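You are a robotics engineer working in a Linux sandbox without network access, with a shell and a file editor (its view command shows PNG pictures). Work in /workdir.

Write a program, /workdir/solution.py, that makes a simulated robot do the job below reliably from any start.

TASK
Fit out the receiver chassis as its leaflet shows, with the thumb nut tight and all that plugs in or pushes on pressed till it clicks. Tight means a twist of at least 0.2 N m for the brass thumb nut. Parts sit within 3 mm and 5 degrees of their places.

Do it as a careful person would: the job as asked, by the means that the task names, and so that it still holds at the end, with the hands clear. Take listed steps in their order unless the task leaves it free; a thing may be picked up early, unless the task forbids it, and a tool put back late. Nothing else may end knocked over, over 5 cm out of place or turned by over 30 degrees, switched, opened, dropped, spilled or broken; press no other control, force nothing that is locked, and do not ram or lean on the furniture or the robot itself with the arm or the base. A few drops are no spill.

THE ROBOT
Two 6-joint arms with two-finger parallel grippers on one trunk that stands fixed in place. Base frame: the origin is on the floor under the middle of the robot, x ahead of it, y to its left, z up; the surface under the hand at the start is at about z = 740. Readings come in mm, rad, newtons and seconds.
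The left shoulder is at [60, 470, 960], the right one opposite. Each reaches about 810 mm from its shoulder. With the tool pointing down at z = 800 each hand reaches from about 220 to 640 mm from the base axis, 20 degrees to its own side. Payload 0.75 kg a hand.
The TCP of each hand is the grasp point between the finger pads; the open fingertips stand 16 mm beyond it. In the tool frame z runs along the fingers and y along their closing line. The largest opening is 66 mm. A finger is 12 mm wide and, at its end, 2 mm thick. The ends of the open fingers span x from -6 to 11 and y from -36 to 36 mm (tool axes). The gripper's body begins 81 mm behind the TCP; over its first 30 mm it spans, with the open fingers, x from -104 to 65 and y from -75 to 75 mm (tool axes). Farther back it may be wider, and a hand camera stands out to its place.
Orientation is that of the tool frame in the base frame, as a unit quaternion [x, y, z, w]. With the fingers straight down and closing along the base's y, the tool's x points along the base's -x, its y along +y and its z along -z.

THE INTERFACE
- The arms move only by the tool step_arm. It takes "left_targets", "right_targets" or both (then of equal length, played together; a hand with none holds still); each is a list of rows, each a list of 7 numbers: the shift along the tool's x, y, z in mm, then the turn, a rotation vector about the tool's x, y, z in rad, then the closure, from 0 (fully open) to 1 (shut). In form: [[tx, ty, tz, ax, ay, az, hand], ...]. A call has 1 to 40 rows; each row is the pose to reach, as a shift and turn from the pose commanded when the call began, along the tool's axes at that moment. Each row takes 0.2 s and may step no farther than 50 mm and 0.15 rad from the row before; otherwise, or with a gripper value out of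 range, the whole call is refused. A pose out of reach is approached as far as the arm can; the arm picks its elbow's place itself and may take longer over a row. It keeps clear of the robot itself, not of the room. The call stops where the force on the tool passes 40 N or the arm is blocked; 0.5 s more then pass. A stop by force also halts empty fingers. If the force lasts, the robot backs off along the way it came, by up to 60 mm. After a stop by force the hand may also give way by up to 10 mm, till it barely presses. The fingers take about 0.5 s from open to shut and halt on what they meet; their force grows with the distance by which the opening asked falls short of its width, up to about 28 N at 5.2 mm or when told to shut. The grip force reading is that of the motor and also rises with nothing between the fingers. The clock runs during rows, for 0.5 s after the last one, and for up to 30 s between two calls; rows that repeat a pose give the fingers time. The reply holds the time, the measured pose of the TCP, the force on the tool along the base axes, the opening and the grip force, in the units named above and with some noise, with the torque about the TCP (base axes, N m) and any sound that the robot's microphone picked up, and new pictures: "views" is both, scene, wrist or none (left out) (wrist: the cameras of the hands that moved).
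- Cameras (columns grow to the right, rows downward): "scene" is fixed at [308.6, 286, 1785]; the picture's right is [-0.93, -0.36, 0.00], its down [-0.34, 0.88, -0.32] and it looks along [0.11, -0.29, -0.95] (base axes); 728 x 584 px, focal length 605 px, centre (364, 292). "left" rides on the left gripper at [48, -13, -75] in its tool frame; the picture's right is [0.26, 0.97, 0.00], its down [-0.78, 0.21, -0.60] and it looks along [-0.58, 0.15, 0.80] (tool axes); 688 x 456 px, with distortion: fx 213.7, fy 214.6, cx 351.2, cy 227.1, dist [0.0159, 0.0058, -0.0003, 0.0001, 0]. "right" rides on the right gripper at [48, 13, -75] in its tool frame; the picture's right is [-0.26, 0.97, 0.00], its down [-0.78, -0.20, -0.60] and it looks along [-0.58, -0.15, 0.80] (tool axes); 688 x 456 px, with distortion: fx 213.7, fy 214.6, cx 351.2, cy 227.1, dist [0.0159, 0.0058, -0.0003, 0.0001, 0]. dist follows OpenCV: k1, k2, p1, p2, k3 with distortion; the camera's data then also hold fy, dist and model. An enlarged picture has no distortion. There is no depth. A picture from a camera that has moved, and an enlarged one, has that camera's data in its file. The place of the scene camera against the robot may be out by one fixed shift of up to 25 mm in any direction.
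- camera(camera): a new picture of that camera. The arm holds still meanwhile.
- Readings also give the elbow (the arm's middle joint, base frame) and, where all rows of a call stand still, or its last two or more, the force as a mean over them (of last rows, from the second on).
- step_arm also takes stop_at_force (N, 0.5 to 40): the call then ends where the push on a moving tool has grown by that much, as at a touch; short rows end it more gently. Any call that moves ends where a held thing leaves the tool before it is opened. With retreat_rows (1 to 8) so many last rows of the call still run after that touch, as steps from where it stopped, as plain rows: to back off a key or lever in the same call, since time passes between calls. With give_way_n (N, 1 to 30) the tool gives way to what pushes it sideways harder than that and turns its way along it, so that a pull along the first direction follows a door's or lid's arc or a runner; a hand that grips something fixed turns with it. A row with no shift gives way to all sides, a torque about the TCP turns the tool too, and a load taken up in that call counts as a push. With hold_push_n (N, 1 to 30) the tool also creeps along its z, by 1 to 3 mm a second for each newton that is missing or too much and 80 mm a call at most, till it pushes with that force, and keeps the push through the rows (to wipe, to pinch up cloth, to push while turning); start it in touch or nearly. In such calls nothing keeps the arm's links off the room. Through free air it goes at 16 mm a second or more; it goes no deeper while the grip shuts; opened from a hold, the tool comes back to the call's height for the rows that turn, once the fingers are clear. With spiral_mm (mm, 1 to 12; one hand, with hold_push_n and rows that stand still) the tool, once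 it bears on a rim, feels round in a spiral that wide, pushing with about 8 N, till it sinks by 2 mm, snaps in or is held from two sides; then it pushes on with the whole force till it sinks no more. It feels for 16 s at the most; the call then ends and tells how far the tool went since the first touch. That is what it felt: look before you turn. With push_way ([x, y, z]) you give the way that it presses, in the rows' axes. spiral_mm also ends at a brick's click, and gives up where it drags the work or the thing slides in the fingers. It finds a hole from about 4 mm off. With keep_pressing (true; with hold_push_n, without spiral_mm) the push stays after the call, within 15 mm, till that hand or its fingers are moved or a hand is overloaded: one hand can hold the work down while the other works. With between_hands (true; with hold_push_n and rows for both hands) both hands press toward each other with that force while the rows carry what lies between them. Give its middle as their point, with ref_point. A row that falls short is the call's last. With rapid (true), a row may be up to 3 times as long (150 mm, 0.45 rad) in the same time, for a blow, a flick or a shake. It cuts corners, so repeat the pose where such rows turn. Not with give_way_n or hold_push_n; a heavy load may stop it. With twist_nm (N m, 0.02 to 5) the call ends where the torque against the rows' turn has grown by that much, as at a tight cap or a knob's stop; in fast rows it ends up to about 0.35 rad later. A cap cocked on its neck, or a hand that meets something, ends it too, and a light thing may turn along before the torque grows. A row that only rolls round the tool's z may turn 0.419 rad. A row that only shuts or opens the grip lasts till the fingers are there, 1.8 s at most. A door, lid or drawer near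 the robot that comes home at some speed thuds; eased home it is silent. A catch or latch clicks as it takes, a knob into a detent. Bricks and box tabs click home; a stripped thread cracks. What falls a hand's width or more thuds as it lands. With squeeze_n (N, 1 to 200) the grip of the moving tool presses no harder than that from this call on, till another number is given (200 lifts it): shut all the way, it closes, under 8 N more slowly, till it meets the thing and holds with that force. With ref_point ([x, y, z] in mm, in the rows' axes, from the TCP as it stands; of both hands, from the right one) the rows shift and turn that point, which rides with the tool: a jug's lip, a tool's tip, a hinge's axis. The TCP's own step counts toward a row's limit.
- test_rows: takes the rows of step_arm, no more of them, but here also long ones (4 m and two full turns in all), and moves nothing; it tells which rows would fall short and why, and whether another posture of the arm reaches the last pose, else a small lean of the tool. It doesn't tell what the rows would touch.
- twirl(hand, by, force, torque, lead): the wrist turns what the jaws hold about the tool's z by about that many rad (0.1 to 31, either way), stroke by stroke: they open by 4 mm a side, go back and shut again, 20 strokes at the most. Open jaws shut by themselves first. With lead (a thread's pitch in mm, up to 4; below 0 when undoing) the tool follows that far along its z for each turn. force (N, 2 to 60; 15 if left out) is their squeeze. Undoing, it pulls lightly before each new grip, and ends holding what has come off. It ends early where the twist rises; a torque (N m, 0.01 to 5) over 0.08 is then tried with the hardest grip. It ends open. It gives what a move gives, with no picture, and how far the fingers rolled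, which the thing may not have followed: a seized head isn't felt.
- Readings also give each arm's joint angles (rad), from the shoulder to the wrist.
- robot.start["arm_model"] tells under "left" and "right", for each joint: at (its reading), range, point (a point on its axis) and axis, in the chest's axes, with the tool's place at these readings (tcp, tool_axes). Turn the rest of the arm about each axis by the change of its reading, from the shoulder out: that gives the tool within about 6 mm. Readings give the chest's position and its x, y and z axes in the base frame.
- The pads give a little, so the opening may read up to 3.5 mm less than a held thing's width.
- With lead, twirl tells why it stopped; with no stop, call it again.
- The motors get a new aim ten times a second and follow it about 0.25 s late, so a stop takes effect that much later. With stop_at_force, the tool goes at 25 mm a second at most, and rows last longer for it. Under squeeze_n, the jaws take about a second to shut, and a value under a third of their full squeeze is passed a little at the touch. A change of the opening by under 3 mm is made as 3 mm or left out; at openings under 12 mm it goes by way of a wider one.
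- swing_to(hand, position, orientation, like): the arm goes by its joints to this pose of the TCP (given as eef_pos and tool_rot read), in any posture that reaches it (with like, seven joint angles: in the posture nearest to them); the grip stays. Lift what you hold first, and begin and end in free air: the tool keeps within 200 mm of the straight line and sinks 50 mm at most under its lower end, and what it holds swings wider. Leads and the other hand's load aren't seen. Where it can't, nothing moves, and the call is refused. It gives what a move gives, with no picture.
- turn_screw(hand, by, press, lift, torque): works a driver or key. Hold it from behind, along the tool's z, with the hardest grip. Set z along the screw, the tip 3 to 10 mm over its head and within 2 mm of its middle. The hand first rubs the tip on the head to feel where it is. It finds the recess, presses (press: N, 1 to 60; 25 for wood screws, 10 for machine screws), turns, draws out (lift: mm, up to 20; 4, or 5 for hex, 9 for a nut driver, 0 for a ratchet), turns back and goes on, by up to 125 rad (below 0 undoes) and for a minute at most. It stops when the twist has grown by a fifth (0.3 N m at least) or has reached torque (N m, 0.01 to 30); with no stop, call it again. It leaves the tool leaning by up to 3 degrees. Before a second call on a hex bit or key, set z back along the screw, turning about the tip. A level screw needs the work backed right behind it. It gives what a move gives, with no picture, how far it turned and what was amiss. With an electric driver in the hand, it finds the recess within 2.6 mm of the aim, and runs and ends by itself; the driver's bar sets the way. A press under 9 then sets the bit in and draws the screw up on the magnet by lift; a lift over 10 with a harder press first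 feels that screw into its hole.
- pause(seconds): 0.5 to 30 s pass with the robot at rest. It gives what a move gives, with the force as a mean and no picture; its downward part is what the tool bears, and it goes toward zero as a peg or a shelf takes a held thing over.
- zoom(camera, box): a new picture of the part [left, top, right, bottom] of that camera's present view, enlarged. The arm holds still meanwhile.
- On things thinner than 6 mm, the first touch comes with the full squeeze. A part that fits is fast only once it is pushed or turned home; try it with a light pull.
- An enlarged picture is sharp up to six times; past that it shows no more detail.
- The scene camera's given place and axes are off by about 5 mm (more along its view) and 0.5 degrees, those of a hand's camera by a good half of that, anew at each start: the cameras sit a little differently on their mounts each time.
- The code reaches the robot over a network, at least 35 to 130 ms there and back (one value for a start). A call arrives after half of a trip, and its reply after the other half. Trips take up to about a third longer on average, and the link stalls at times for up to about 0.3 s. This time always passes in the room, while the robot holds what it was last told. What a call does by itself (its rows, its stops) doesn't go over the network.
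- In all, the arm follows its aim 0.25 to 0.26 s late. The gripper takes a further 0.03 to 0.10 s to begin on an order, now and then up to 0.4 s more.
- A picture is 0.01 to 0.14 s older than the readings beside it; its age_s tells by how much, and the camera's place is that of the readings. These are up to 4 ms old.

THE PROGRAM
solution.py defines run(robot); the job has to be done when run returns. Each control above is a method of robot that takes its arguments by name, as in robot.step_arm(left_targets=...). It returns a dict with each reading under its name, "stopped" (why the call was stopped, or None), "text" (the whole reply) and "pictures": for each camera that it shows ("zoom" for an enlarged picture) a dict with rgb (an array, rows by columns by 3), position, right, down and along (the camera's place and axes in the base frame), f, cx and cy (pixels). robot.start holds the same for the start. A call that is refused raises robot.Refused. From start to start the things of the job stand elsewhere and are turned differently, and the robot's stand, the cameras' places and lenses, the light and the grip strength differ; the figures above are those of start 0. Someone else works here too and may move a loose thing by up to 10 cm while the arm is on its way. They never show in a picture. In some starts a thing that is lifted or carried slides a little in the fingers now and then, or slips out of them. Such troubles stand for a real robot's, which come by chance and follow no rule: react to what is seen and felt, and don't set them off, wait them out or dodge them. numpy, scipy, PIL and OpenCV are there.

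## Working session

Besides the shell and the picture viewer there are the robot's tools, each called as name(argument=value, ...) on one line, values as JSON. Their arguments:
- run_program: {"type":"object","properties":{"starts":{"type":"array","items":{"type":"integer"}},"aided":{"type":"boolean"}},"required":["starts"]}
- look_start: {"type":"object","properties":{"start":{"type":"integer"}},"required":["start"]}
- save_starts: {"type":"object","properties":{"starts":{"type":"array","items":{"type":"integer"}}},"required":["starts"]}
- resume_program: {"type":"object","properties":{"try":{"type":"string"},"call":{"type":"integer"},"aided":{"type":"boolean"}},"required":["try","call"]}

Start 0 reads:
t: 0.0
left_eef_pos: [341.8, 88.1, 1003.7]
left_tool_rot: [0.002, 1.0, 0.01, -0.008]
left_ft_force: [0.5, 0.0, 0.1]
left_moment: [-0.01, -0.01, 0.02]
left_opening: 66.1
left_grasp_force: 0.0
left_joint angles: [0.934, 0.431, 0.0, 1.154, 0.002, 1.581, 0.93]
left_elbow: [166.9, 325.9, 1208.1]
right_eef_pos: [320.1, -149.8, 1015.0]
right_tool_rot: [-0.002, 1.0, -0.009, -0.007]
right_ft_force: [0.6, 0.0, -0.2]
right_moment: [0.02, -0.03, -0.05]
right_opening: 66.1
right_grasp_force: 0.2
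right_joint angles: [0.888, 0.201, 0.0, 1.461, 0.0, 1.503, 0.883]
right_elbow: [135.1, -378.0, 1242.0]
chest position: [-0.2, 0.1, 960.1]
chest axes: [[1.0, 0.0, 0.0], [0.0, 1.0, 0.0], [0.0, 0.0, 1.0]]
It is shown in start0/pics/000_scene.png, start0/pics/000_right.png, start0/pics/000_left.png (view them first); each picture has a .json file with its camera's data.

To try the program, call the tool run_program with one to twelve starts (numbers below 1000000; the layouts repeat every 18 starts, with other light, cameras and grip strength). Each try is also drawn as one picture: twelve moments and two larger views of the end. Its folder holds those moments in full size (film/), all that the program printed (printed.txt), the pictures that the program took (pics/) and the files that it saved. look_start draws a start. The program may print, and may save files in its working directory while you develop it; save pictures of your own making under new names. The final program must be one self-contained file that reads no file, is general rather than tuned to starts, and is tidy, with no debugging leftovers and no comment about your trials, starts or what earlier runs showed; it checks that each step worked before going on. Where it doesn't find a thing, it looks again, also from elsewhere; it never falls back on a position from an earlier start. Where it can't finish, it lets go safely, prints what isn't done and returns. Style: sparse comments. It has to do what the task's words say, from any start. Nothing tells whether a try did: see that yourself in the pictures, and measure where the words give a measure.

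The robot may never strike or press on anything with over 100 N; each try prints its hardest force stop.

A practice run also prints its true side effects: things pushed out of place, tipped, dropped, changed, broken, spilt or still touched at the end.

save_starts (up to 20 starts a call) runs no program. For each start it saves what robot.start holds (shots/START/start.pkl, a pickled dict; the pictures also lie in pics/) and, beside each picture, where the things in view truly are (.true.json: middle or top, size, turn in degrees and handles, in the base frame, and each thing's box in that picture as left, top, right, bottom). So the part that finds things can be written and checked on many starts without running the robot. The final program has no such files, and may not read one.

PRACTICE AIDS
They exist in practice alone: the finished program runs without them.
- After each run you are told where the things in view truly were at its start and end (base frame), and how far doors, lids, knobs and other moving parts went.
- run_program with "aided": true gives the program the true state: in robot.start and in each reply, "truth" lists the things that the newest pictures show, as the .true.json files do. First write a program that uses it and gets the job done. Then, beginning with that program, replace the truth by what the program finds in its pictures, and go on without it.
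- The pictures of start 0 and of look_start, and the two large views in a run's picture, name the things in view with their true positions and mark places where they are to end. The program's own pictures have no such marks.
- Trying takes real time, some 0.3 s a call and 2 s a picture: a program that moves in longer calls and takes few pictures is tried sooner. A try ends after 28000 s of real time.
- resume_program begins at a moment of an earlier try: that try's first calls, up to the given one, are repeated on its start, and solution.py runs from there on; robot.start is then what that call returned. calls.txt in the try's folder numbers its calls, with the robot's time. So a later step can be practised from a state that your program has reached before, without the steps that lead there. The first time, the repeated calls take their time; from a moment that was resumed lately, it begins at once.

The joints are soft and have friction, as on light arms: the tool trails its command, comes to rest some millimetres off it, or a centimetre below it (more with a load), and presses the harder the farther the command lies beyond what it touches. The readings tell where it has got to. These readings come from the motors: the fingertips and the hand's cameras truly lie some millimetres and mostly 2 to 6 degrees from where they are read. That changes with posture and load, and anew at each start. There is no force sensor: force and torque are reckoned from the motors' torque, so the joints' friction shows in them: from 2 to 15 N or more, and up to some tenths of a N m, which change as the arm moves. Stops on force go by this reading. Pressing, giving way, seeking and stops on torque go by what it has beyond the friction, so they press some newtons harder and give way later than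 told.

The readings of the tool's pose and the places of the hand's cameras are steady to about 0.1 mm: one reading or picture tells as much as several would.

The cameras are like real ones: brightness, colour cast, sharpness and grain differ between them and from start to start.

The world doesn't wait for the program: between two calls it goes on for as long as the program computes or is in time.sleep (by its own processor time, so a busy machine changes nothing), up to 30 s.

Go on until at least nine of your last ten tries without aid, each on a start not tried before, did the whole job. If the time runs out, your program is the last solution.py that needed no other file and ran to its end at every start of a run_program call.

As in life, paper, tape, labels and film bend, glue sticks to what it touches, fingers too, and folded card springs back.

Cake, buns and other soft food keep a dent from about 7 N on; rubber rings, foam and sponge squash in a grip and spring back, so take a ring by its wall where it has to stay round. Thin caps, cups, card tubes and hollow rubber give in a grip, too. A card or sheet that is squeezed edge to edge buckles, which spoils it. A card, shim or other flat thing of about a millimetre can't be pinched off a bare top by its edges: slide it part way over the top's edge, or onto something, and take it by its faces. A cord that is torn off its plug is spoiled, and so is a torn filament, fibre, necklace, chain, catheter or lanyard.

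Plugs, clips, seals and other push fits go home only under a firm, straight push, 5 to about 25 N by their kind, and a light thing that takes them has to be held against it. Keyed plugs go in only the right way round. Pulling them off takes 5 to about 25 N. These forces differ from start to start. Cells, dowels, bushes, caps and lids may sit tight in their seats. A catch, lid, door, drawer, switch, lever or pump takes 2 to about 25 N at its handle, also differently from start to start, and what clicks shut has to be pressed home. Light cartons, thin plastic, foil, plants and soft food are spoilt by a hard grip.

```bash
cd /workdir; ls -laR . | head -50; cat start0/pics/*.json; nproc; free -g; python3 -c "import cv2, numpy, scipy; print(cv2.__version__, numpy.__version__, scipy.__version__)"; pip list 2>/dev/null
```

```text
.:
total 16
drwxr-xr-x  4 agent agent 4096 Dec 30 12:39 .
drwxr-xr-x 22 root  root  4096 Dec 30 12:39 ..
drwxr-xr-x  2 agent agent 4096 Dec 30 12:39 pics
drwxr-xr-x  3 agent agent 4096 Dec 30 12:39 start0

./pics:
total 8
drwxr-xr-x 2 agent agent 4096 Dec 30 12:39 .
drwxr-xr-x 4 agent agent 4096 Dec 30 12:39 ..

./start0:
total 12
drwxr-xr-x 3 agent agent 4096 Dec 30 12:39 .
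drwxr-xr-x 4 agent agent 4096 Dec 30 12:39 ..
drwxr-xr-x 2 agent agent 4096 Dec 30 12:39 pics

./start0/pics:
total 1448
drwxr-xr-x 2 agent agent   4096 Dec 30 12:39 .
drwxr-xr-x 3 agent agent   4096 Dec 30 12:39 ..
-rw-r--r-- 1 agent agent    272 Jan  1  1970 000_left.json
-rw-r--r-- 1 agent agent 389893 Jan  1  1970 000_left.png
-rw-r--r-- 1 agent agent    276 Jan  1  1970 000_right.json
-rw-r--r-- 1 agent agent 384026 Jan  1  1970 000_right.png
-rw-r--r-- 1 agent agent    195 Jan  1  1970 000_scene.json
-rw-r--r-- 1 agent agent 680937 Jan  1  1970 000_scene.png
{"position": [295.1, 74.1, 1079.4], "right": [-0.252, 0.9675, 0.0237], "down": [0.7863, 0.1903, 0.5878], "along": [0.5642, 0.1668, -0.8086], "f": 213.7, "cx": 351.2, "cy": 227.1, "fy": 214.6, "dist": [0.0159, 0.0058, -0.0003, 0.0001, 0], "model": "radial", "age_s": 0.022}{"position": [273.3, -135.3, 1089.4], "right": [0.2516, 0.9677, -0.0202], "down": [0.7859, -0.192, 0.5878], "along": [0.5649, -0.1637, -0.8088], "f": 213.7, "cx": 351.2, "cy": 227.1, "fy": 214.6, "dist": [0.0159, 0.0058, -0.0003, 0.0001, 0], "model": "radial", "age_s": 0.019}{"position": [308.6, 286.0, 1785.0], "right": [-0.9318, -0.363, 0.0], "down": [-0.3444, 0.8839, -0.3165], "along": [0.1149, -0.2949, -0.9486], "f": 605.4, "cx": 364.0, "cy": 292.0, "age_s": 0.04}2
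               total        used        free      shared  buff/cache   available
Mem:               3           0           3           0           0           3
Swap:              0           0           0
4.12.0 2.3.5 1.16.1
```

View /workdir/start0/pics/000_scene.png

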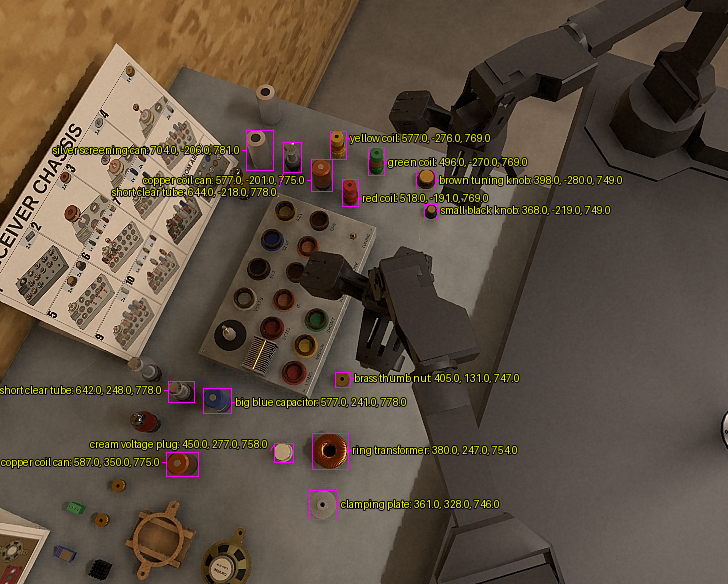

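View /workdir/start0/pics/000_right.png

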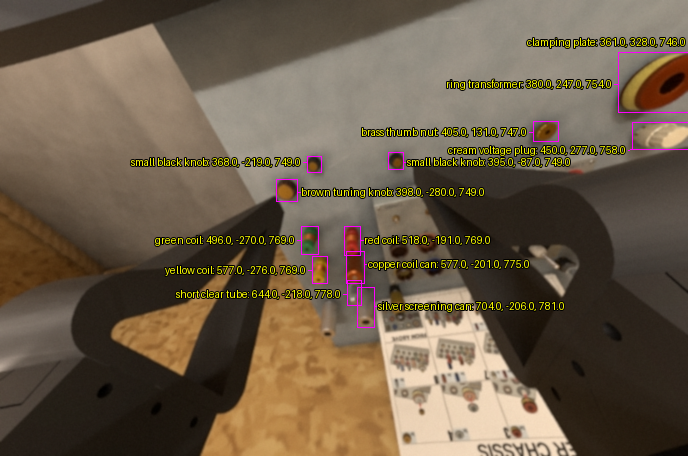

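View /workdir/start0/pics/000_left.png

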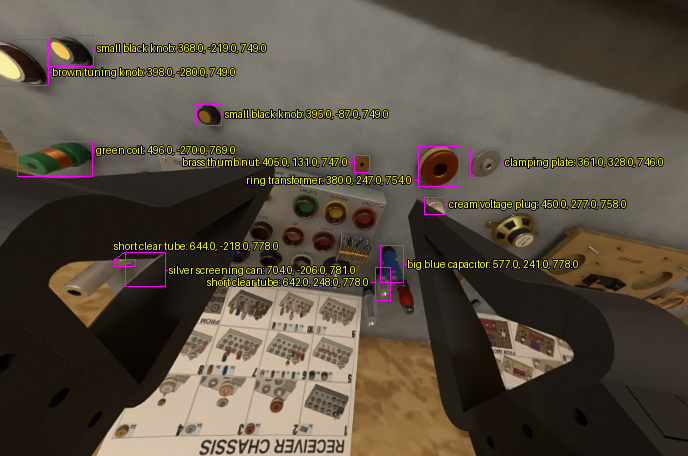

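save_starts(starts=[0,1,2,3,4,5,6,7,8,9,10,11,12,13,14,15,16,17])

```text
shots/0: start.pkl, pics/000_scene.true.json, pics/000_right.true.json, pics/000_left.true.json
shots/1: start.pkl, pics/000_scene.true.json, pics/000_right.true.json, pics/000_left.true.json
shots/2: start.pkl, pics/000_scene.true.json, pics/000_right.true.json, pics/000_left.true.json
shots/3: start.pkl, pics/000_scene.true.json, pics/000_right.true.json, pics/000_left.true.json
shots/4: start.pkl, pics/000_scene.true.json, pics/000_right.true.json, pics/000_left.true.json
shots/5: start.pkl, pics/000_scene.true.json, pics/000_right.true.json, pics/000_left.true.json
shots/6: start.pkl, pics/000_scene.true.json, pics/000_right.true.json, pics/000_left.true.json
shots/7: start.pkl, pics/000_scene.true.json, pics/000_right.true.json, pics/000_left.true.json
shots/8: start.pkl, pics/000_scene.true.json, pics/000_right.true.json, pics/000_left.true.json
shots/9: start.pkl, pics/000_scene.true.json, pics/000_right.true.json, pics/000_left.true.json
shots/10: start.pkl, pics/000_scene.true.json, pics/000_right.true.json, pics/000_left.true.json
shots/11: start.pkl, pics/000_scene.true.json, pics/000_right.true.json, pics/000_left.true.json
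shots/12: start.pkl, pics/000_scene.true.json, pics/000_right.true.json, pics/000_left.true.json
shots/13: start.pkl, pics/000_scene.true.json, pics/000_right.true.json, pics/000_left.true.json
shots/14: start.pkl, pics/000_scene.true.json, pics/000_right.true.json, pics/000_left.true.json
shots/15: start.pkl, pics/000_scene.true.json, pics/000_right.true.json, pics/000_left.true.json
shots/16: start.pkl, pics/000_scene.true.json, pics/000_right.true.json, pics/000_left.true.json
shots/17: start.pkl, pics/000_scene.true.json, pics/000_right.true.json, pics/000_left.true.json
```

```bash
cd /workdir; cat > solution.py <<'E'
import numpy as np
from PIL import Image
def run(robot):
    print({k:(v if k not in('pictures',) else None) for k,v in robot.start.items()})
    print([m for m in dir(robot) if not m.startswith('_')])
    for b in ([0,30,250,370],[60,40,180,160],[20,120,140,240],[0,200,120,320],[100,110,220,230],[70,180,190,300],[40,250,160,370],[130,130,250,250],[190,180,400,410]):
        r=robot.zoom(camera='scene',box=b)
        print(r['text'])
        print({k:{a:(b if a!='rgb' else b.shape) for a,b in v.items()} for k,v in r['pictures'].items()})
E
```

```text
(no output)
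```

run_program(starts=[0], aided=true)

```text
start 0: the program ran to its end; ended at 1 s after 9 calls; force stops 0; side effects: none; picture: runs/002_start0/film.png
truly, at the start (base frame, mm): ring transformer middle [380.0, 247.0, 754.0], turned -77.0 degrees; clamping plate middle [361.0, 328.0, 746.0], turned -119.0 degrees; brass thumb nut middle [405.0, 131.0, 747.0], turned -73.0 degrees; small black knob middle [395.0, -87.0, 749.0], turned -129.0 degrees; small black knob middle [368.0, -219.0, 749.0], turned -116.0 degrees; brown tuning knob middle [398.0, -280.0, 749.0], turned -107.0 degrees; cream voltage plug middle [450.0, 277.0, 758.0], turned -56.0 degrees; red coil middle [518.0, -191.0, 769.0], turned -52.0 degrees; yellow coil middle [577.0, -276.0, 769.0], turned -33.0 degrees; green coil middle [496.0, -270.0, 769.0], turned 38.0 degrees; copper coil can middle [577.0, -201.0, 775.0], turned 66.0 degrees; copper coil can middle [587.0, 350.0, 775.0], turned 85.0 degrees; big blue capacitor middle [577.0, 241.0, 778.0], turned 127.0 degrees; short clear tube middle [642.0, 248.0, 778.0], turned 168.0 degrees; short clear tube middle [644.0, -218.0, 778.0], turned -155.0 degrees; silver screening can middle [704.0, -206.0, 781.0], turned -94.0 degrees
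truly, at the end (base frame, mm): ring transformer middle [380.0, 247.0, 754.0], turned -77.0 degrees; clamping plate middle [361.0, 328.0, 746.0], turned -119.0 degrees; brass thumb nut middle [405.0, 131.0, 747.0], turned -73.0 degrees; small black knob middle [395.0, -87.0, 749.0], turned -129.0 degrees; small black knob middle [368.0, -219.0, 749.0], turned -116.0 degrees; brown tuning knob middle [398.0, -280.0, 749.0], turned -107.0 degrees; cream voltage plug middle [450.0, 277.0, 758.0], turned -56.0 degrees; red coil middle [518.0, -191.0, 769.0], turned -52.0 degrees; yellow coil middle [577.0, -276.0, 769.0], turned -33.0 degrees; green coil middle [496.0, -270.0, 769.0], turned 38.0 degrees; copper coil can middle [577.0, -201.0, 775.0], turned 66.0 degrees; copper coil can middle [587.0, 350.0, 775.0], turned 85.0 degrees; big blue capacitor middle [577.0, 241.0, 778.0], turned 127.0 degrees; short clear tube middle [642.0, 248.0, 778.0], turned 168.0 degrees; short clear tube middle [644.0, -218.0, 778.0], turned -155.0 degrees; silver screening can middle [704.0, -206.0, 781.0], turned -94.0 degrees
es; it has an f, cx and cy of its own
{'zoom': {'position': array([ 308.6,  286. , 1785. ]), 'right': array([-0.9318, -0.363 ,  0.    ]), 'down': array([-0.3444,  0.8839, -0.3165]), 'along': array([ 0.1149, -0.2949, -0.9486]), 'f': 2946.1, 'cx': 1551.5, 'cy': 1226.4, 'age_s': 0.027, 'rgb': (584, 728, 3)}}
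4.87 times; it has an f, cx and cy of its own
{'zoom': {'position': array([ 308.6,  286. , 1785. ]), 'right': array([-0.9318, -0.363 ,  0.    ]), 'down': array([-0.3444,  0.8839, -0.3165]), 'along': array([ 0.1149, -0.2949, -0.9486]), 'f': 2946.1, 'cx': 1746.1, 'cy': 837.1, 'age_s': 0.03, 'rgb': (584, 728, 3)}}
4.87 times; it has an f, cx and cy of its own
{'zoom': {'position': array([ 308.6,  286. , 1785. ]), 'right': array([-0.9318, -0.363 ,  0.    ]), 'down': array([-0.3444,  0.8839, -0.3165]), 'along': array([ 0.1149, -0.2949, -0.9486]), 'f': 2946.1, 'cx': 1771.5, 'cy': 447.7, 'age_s': 0.024, 'rgb': (584, 728, 3)}}
4.87 times; it has an f, cx and cy of its own
{'zoom': {'position': array([ 308.6,  286. , 1785. ]), 'right': array([-0.9318, -0.363 ,  0.    ]), 'down': array([-0.3444,  0.8839, -0.3165]), 'along': array([ 0.1149, -0.2949, -0.9486]), 'f': 2946.1, 'cx': 1356.8, 'cy': 885.7, 'age_s': 0.05, 'rgb': (584, 728, 3)}}
4.87 times; it has an f, cx and cy of its own
{'zoom': {'position': array([ 308.6,  286. , 1785. ]), 'right': array([-0.9318, -0.363 ,  0.    ]), 'down': array([-0.3444,  0.8839, -0.3165]), 'along': array([ 0.1149, -0.2949, -0.9486]), 'f': 2946.1, 'cx': 1502.8, 'cy': 545.1, 'age_s': 0.02, 'rgb': (584, 728, 3)}}
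4.87 times; it has an f, cx and cy of its own
{'zoom': {'position': array([ 308.6,  286. , 1785. ]), 'right': array([-0.9318, -0.363 ,  0.    ]), 'down': array([-0.3444,  0.8839, -0.3165]), 'along': array([ 0.1149, -0.2949, -0.9486]), 'f': 2946.1, 'cx': 1648.8, 'cy': 204.4, 'age_s': 0.047, 'rgb': (584, 728, 3)}}
4.87 times; it has an f, cx and cy of its own
{'zoom': {'position': array([ 308.6,  286. , 1785. ]), 'right': array([-0.9318, -0.363 ,  0.    ]), 'down': array([-0.3444,  0.8839, -0.3165]), 'along': array([ 0.1149, -0.2949, -0.9486]), 'f': 2946.1, 'cx': 1210.8, 'cy': 788.4, 'age_s': 0.04, 'rgb': (584, 728, 3)}}
2.54 times; it has an f, cx and cy of its own
{'zoom': {'position': array([ 308.6,  286. , 1785. ]), 'right': array([-0.9318, -0.363 ,  0.    ]), 'down': array([-0.3444,  0.8839, -0.3165]), 'along': array([ 0.1149, -0.2949, -0.9486]), 'f': 1537.1, 'cx': 539.2, 'cy': 284.4, 'age_s': 0.044, 'rgb': (584, 728, 3)}}
```

```bash
cd /workdir; ls -R runs | head -50; cat runs/002_start0/printed.txt | head -c 7000; echo; cat shots/0/pics/000_scene.true.json; cat runs/002_start0/calls.txt
```

```text
runs:
002_start0

runs/002_start0:
calls.txt
film
film.png
pics
printed.txt
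solution.py

runs/002_start0/film:
00_0s.png
01_0s.png
02_0s.png
03_0s.png
04_0s.png
05_0s.png
06_1s.png
07_1s.png
08_1s.png
09_1s.png
10_1s.png
11_1s.png

runs/002_start0/pics:
000_left.json
000_left.png
000_right.json
000_right.png
000_scene.json
000_scene.png
001_zoom.json
001_zoom.png
002_zoom.json
002_zoom.png
003_zoom.json
003_zoom.png
004_zoom.json
004_zoom.png
005_zoom.json
005_zoom.png
006_zoom.json
006_zoom.png
007_zoom.json
007_zoom.png
008_zoom.json
008_zoom.png
009_zoom.json
009_zoom.png
{'stopped': None, 'text': 't: 0.0\nleft_eef_pos: [341.8, 88.1, 1003.7]\nleft_tool_rot: [0.002, 1.0, 0.01, -0.008]\nleft_ft_force: [0.5, 0.0, 0.1]\nleft_moment: [-0.01, -0.01, 0.02]\nleft_opening: 66.1\nleft_grasp_force: 0.0\nleft_joint angles: [0.934, 0.431, 0.0, 1.154, 0.002, 1.581, 0.93]\nleft_elbow: [166.9, 325.9, 1208.1]\nright_eef_pos: [320.1, -149.8, 1015.0]\nright_tool_rot: [-0.002, 1.0, -0.009, -0.007]\nright_ft_force: [0.6, 0.0, -0.2]\nright_moment: [0.02, -0.03, -0.05]\nright_opening: 66.1\nright_grasp_force: 0.2\nright_joint angles: [0.888, 0.201, 0.0, 1.461, 0.0, 1.503, 0.883]\nright_elbow: [135.1, -378.0, 1242.0]\nchest position: [-0.2, 0.1, 960.1]\nchest axes: [[1.0, 0.0, 0.0], [0.0, 1.0, 0.0], [0.0, 0.0, 1.0]]', 't': 0.0, 'left_eef_pos': [341.8, 88.1, 1003.7], 'left_tool_rot': [0.002, 1.0, 0.01, -0.008], 'left_ft_force': [0.5, 0.0, 0.1], 'left_moment': [-0.01, -0.01, 0.02], 'left_opening': 66.1, 'left_grasp_force': 0.0, 'left_joint angles': [0.934, 0.431, 0.0, 1.154, 0.002, 1.581, 0.93], 'left_elbow': [166.9, 325.9, 1208.1], 'right_eef_pos': [320.1, -149.8, 1015.0], 'right_tool_rot': [-0.002, 1.0, -0.009, -0.007], 'right_ft_force': [0.6, 0.0, -0.2], 'right_moment': [0.02, -0.03, -0.05], 'right_opening': 66.1, 'right_grasp_force': 0.2, 'right_joint angles': [0.888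, 0.201, 0.0, 1.461, 0.0, 1.503, 0.883], 'right_elbow': [135.1, -378.0, 1242.0], 'chest position': [-0.2, 0.1, 960.1], 'chest axes': [[1.0, 0.0, 0.0], [0.0, 1.0, 0.0], [0.0, 0.0, 1.0]], 'truth': [{'name': 'ring transformer', 'centre': [380.0, 247.0, 754.0], 'size': [56.0, 56.0, 28.0], 'yaw': -77.0, 'tilt': 0, 'foot_top_z': [740.0, 768.0]}, {'name': 'clamping plate', 'centre': [361.0, 328.0, 746.0], 'size': [44.0, 42.0, 12.0], 'yaw': -119.0, 'tilt': 0, 'foot_top_z': [740.0, 752.0]}, {'name': 'brass thumb nut', 'centre': [405.0, 131.0, 747.0], 'size': [25.0, 24.0, 15.0], 'yaw': -73.0, 'tilt': 0, 'foot_top_z': [740.0, 755.0]}, {'name': 'small black knob', 'centre': [395.0, -87.0, 749.0], 'size': [24.0, 23.0, 18.0], 'yaw': -129.0, 'tilt': 0, 'foot_top_z': [740.0, 758.0]}, {'name': 'small black knob', 'centre': [368.0, -219.0, 749.0], 'size': [24.0, 23.0, 18.0], 'yaw': -116.0, 'tilt': 0, 'foot_top_z': [740.0, 758.0]}, {'name': 'brown tuning knob', 'centre': [398.0, -280.0, 749.0], 'size': [36.0, 34.0, 18.0], 'yaw': -107.0, 'tilt': 0, 'foot_top_z': [740.0, 758.0]}, {'name': 'cream voltage plug', 'centre': [450.0, 277.0, 758.0], 'size': [30.0, 30.0, 36.0], 'yaw': -56.0, 'tilt': 0, 'foot_top_z': [740.0, 776.0]}, {'name': 'red coil', 'centre': [518.0, -191.0, 769.0], 'size': [30.0, 30.0, 58.0], 'yaw': -52.0, 'tilt': 0, 'foot_top_z': [740.0, 798.0]}, {'name': 'yellow coil', 'centre': [577.0, -276.0, 769.0], 'size': [30.0, 30.0, 58.0], 'yaw': -33.0, 'tilt': 0, 'foot_top_z': [740.0, 798.0]}, {'name': 'green coil', 'centre': [496.0, -270.0, 769.0], 'size': [30.0, 30.0, 58.0], 'yaw': 38.0, 'tilt': 0, 'foot_top_z': [740.0, 798.0]}, {'name': 'copper coil can', 'centre': [577.0, -201.0, 775.0], 'size': [34.0, 34.0, 70.0], 'yaw': 66.0, 'tilt': 0, 'foot_top_z': [740.0, 810.0]}, {'name': 'copper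 coil can', 'centre': [587.0, 350.0, 775.0], 'size': [34.0, 34.0, 70.0], 'yaw': 85.0, 'tilt': 0, 'foot_top_z': [740.0, 810.0]}, {'name': 'big blue capacitor', 'centre': [577.0, 241.0, 778.0], 'size': [32.0, 32.0, 76.0], 'yaw': 127.0, 'tilt': 0, 'foot_top_z': [740.0, 816.0]}, {'name': 'short clear tube', 'centre': [642.0, 248.0, 778.0], 'size': [30.0, 30.0, 76.0], 'yaw': 168.0, 'tilt': 0, 'foot_top_z': [740.0, 816.0]}, {'name': 'short clear tube', 'centre': [644.0, -218.0, 778.0], 'size': [30.0, 30.0, 76.0], 'yaw': -155.0, 'tilt': 0, 'foot_top_z': [740.0, 816.0]}, {'name': 'silver screening can', 'centre': [704.0, -206.0, 781.0], 'size': [39.0, 39.0, 83.0], 'yaw': -94.0, 'tilt': 0, 'foot_top_z': [740.0, 823.0]}], 'pictures': None, 'arm_model': {'left': {'at': [0.93462, 0.43127, 0.0, 1.15331, 0.00157, 1.58179, 0.92974], 'range': [[-3.05433, 3.05433], [-1.81514, 1.22173], [0.0, 0.0], [0.03491, 3.10669], [-3.05433, 3.05433], [-1.8326, 2.19911], [-3.05433, 3.05433]], 'point': [[60.0, 470.0, -48.1], [60.0, 470.0, 0.0], [60.0, 470.0, 0.0], [166.7, 325.6, 247.6], [285.5, 164.7, 244.8], [344.9, 84.3, 243.5], [343.2, 86.3, 138.7]], 'axis': [[0.0, 0.0, -1.0], [0.8043, 0.5942, 0.0], [0.0, 0.0, 0.0], [0.8043, 0.5942, 0.0], [-0.5941, 0.8043, 0.0139], [0.8043, 0.5942, -0.0015], [0.016, -0.0191, 0.9997]], 'slides': [False, False, False, False, False, False, False], 'tcp': [341.8, 88.1, 43.8], 'tool_axes': [[-0.9999, 0.0039, 0.0153], [0.0041, 0.9998, 0.0191], [-0.0152, 0.0191, -0.9997]]}, 'right': {'at': [0.8882, 0.20141, 0.0, 1.45997, 0.0007, 1.50325, 0.88314], 'range': [[-3.05433, 3.05433], [-1.81514, 1.22173], [0.0, 0.0], [0.03491, 3.10669], [-3.05433, 3.05433], [-1.8326, 2.19911], [-3.05433, 3.05433]], 'point': [[60.0, -470.0, -48.0], [60.0, -470.0, 0.0], [60.0, -470.0, 0.0], [134.7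, -378.1, 282.0], [260.3, -223.6, 263.9], [323.1, -146.3, 254.8], [321.5, -148.2, 150.1]], 'axis': [[0.0, 0.0, 1.0], [-0.776, 0.6308, 0.0], [0.0, 0.0, 0.0], [-0.776, 0.6308, 0.0], [0.6282, 0.7728, -0.0906], [-0.7759, 0.6308, 0.0006], [-0.0151, -0.0176, -0.9997]], 'slides': [False, False, False, False, False, False, False], 'tcp': [320.2, -149.8, 55.2], 'tool_axes': [[-0.9999, -0.0041, 0.0144], [-0.0044, 0.9998, -0.0176], [-0.0143, -0.0176, -0.9997]]}}}
['Refused', 'start']
1.72 times; it has an f, cx and cy of its own
{'zoom': {'position': array([ 308.6,  286. , 1785. ]), 'right': array([-0.9318, -0.363 ,  0.    ]), 'down': array([-0.3444,  0.8839, -0.3165]), 'along': array([ 0.1149, -0.2949, -0.9486]), 'f': 1039.8, 'cx': 625.2, 'cy': 450.0, 'age_s': 0.033, 'rgb': (584, 728, 3)}}
4.87 times; it has an f, cx and cy of its own
{'zoom': {'position': array([ 308.6,  286. , 1785. ]), 'right': array([-0.9318, -0.363 ,  0.    ]), 'down': array([-0.3444,  0.8839, -0.3165]), 'along': array([ 0.1149, -0.2949, -0.9486]), 'f': 2946.1, 'cx': 1551.5, 'cy': 1226.4, 'age_s': 0.027, 'rgb': (584, 728, 3)}}
4.87 times; it has an f, cx and cy of its own
{'zoom': {'position': array([ 308.6,  286. , 1785. ]), 'right': array([-0.9318, -0.363 ,  0.    ]), 'down': array([-0.3444,  0.8839, -0.3165]), 'along': array([ 0.1149, -0.2949, -0.9486]), 'f': 2946.1, 'cx': 1746.1, 'cy': 837.1, 'age_s': 0.03, 'rgb': (584, 728, 3)}}
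4.87 times; it has an f, cx and cy of its own
{'zoom': {'position': array([ 308.6,  286. , 1785. ]), 'right': array([-0.9318, -0.363 ,  0.    ]), 'down': array([-0.3444,  0.8839, -0.3165]), 'along': array([ 0.1149, -0.2949, -0.9486]), 'f': 2946.1, 'cx': 1771.5, 'cy': 447.7, 'age_s': 0.024, 'rgb': (584, 728, 3)}}
4.87 times; it has an f, cx and cy of its own
{'zoom': {'position': array([ 308.6,  286. , 1785. ]), 'right': array([-0.9318, -0.363 ,  0.    ]), 'down': array([-0.3444,  0.8839, -0.3165]), 'along': array([ 0.1149, -0.2949, -0.9486]), 'f': 2946.1, 'cx': 1356.8, 'cy': 885.7, 'age_s': 0.05, 'rgb': (584, 728, 3)}}
4.87 times; it has an f, cx and cy of its own
{'zo
{"time_s": 0.0, "things": [{"name": "ring transformer", "centre": [380.0, 247.0, 754.0], "size": [56.0, 56.0, 28.0], "yaw": -77.0, "tilt": 0, "foot_top_z": [740.0, 768.0], "box": [312, 433, 348, 469]}, {"name": "clamping plate", "centre": [361.0, 328.0, 746.0], "size": [44.0, 42.0, 12.0], "yaw": -119.0, "tilt": 0, "foot_top_z": [740.0, 752.0], "box": [309, 490, 337, 519]}, {"name": "brass thumb nut", "centre": [405.0, 131.0, 747.0], "size": [25.0, 24.0, 15.0], "yaw": -73.0, "tilt": 0, "foot_top_z": [740.0, 755.0], "box": [335, 372, 350, 387]}, {"name": "small black knob", "centre": [395.0, -87.0, 749.0], "size": [24.0, 23.0, 18.0], "yaw": -129.0, "tilt": 0, "foot_top_z": [740.0, 758.0]}, {"name": "small black knob", "centre": [368.0, -219.0, 749.0], "size": [24.0, 23.0, 18.0], "yaw": -116.0, "tilt": 0, "foot_top_z": [740.0, 758.0], "box": [424, 204, 437, 219]}, {"name": "brown tuning knob", "centre": [398.0, -280.0, 749.0], "size": [36.0, 34.0, 18.0], "yaw": -107.0, "tilt": 0, "foot_top_z": [740.0, 758.0], "box": [416, 169, 435, 189]}, {"name": "cream voltage plug", "centre": [450.0, 277.0, 758.0], "size":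 [30.0, 30.0, 36.0], "yaw": -56.0, "tilt": 0, "foot_top_z": [740.0, 776.0], "box": [274, 443, 293, 462]}, {"name": "red coil", "centre": [518.0, -191.0, 769.0], "size": [30.0, 30.0, 58.0], "yaw": -52.0, "tilt": 0, "foot_top_z": [740.0, 798.0], "box": [342, 179, 358, 206]}, {"name": "yellow coil", "centre": [577.0, -276.0, 769.0], "size": [30.0, 30.0, 58.0], "yaw": -33.0, "tilt": 0, "foot_top_z": [740.0, 798.0], "box": [330, 131, 346, 159]}, {"name": "green coil", "centre": [496.0, -270.0, 769.0], "size": [30.0, 30.0, 58.0], "yaw": 38.0, "tilt": 0, "foot_top_z": [740.0, 798.0], "box": [368, 147, 384, 175]}, {"name": "copper coil can", "centre": [577.0, -201.0, 775.0], "size": [34.0, 34.0, 70.0], "yaw": 66.0, "tilt": 0, "foot_top_z": [740.0, 810.0], "box": [311, 159, 332, 191]}, {"name": "copper coil can", "centre": [587.0, 350.0, 775.0], "size": [34.0, 34.0, 70.0], "yaw": 85.0, "tilt": 0, "foot_top_z": [740.0, 810.0], "box": [166, 452, 198, 476]}, {"name": "big blue capacitor", "centre": [577.0, 241.0, 778.0], "size": [32.0, 32.0, 76.0], "yaw": 127.0, "tilt": 0, "foot_top_z": [740.0, 816.0], "box": [203, 388, 231, 413]}, {"name": "short clear tube", "centre": [642.0, 248.0, 778.0], "size": [30.0, 30.0, 76.0], "yaw": 168.0, "tilt": 0, "foot_top_z": [740.0, 816.0], "box": [168, 381, 194, 402]}, {"name": "short clear tube", "centre": [644.0, -218.0, 778.0], "size": [30.0, 30.0, 76.0], "yaw": -155.0, "tilt": 0, "foot_top_z": [740.0, 816.0], "box": [283, 142, 301, 172]}, {"name": "silver screening can", "centre": [704.0, -206.0, 781.0], "size": [39.0, 39.0, 83.0], "yaw": -94.0, "tilt": 0, "foot_top_z": [740.0, 823.0], "box": [246, 130, 273, 170]}]}1 0.1 s zoom
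2 0.1 s zoom
3 0.2 s zoom
4 0.2 s zoom
5 0.3 s zoom
6 0.4 s zoom
7 0.4 s zoom
8 0.5 s zoom
9 0.6 s zoom
```

View /workdir/runs/002_start0/film.png

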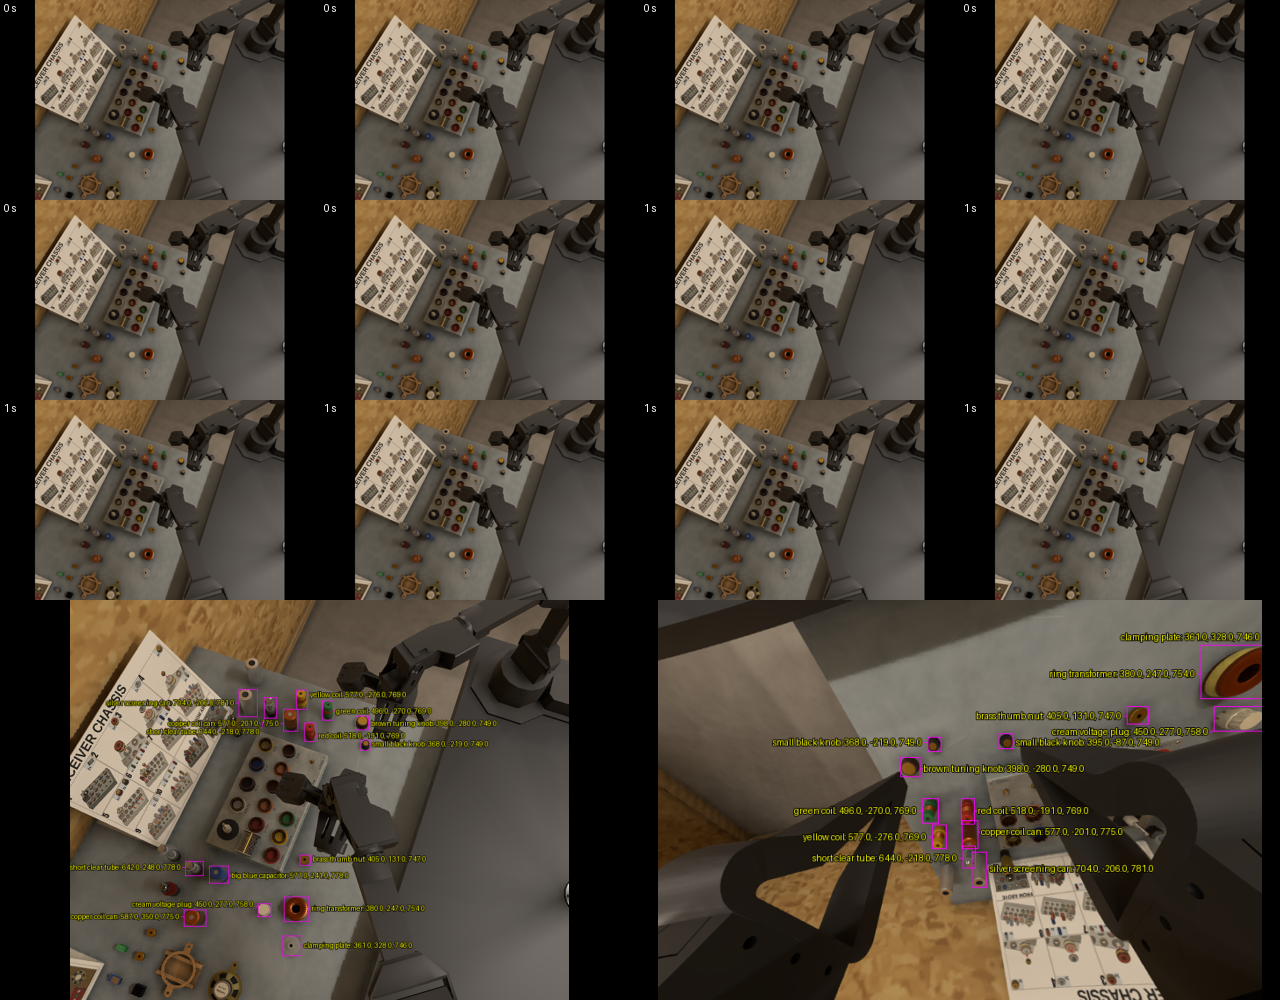

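View /workdir/runs/002_start0/pics/001_zoom.png

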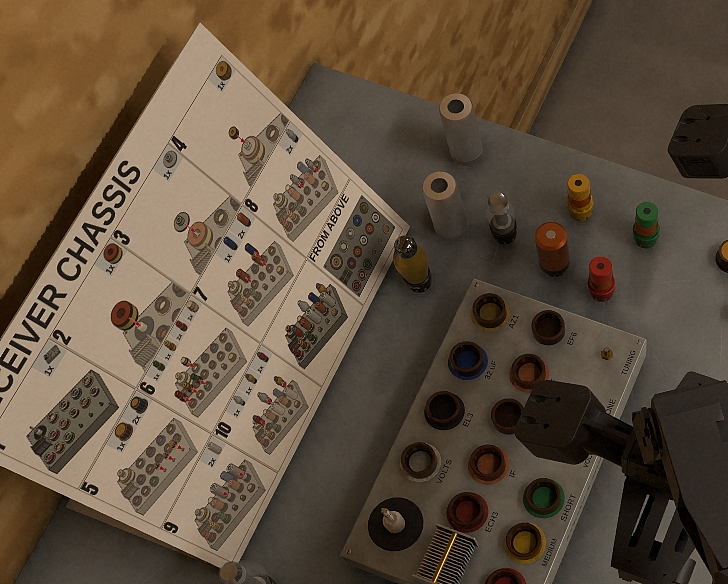

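View /workdir/runs/002_start0/pics/009_zoom.png

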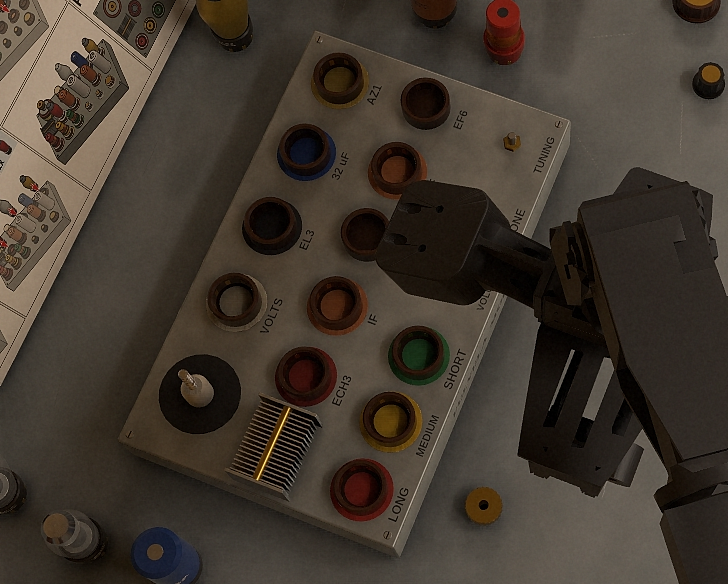

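```bash
cd /workdir; python3 -c "
from PIL import Image
import pickle
W=Image.new('RGB',(728*3,584*3))
for k in range(2):
  for i in range(9):
    s=pickle.load(open(f'shots/{k*9+i}/start.pkl','rb'))
    W.paste(Image.fromarray(s['pictures']['scene']['rgb']),(728*(i%3),584*(i//3)))
  W.save(f'pics/all{k}.png')
"
```

```text
(no output)
```

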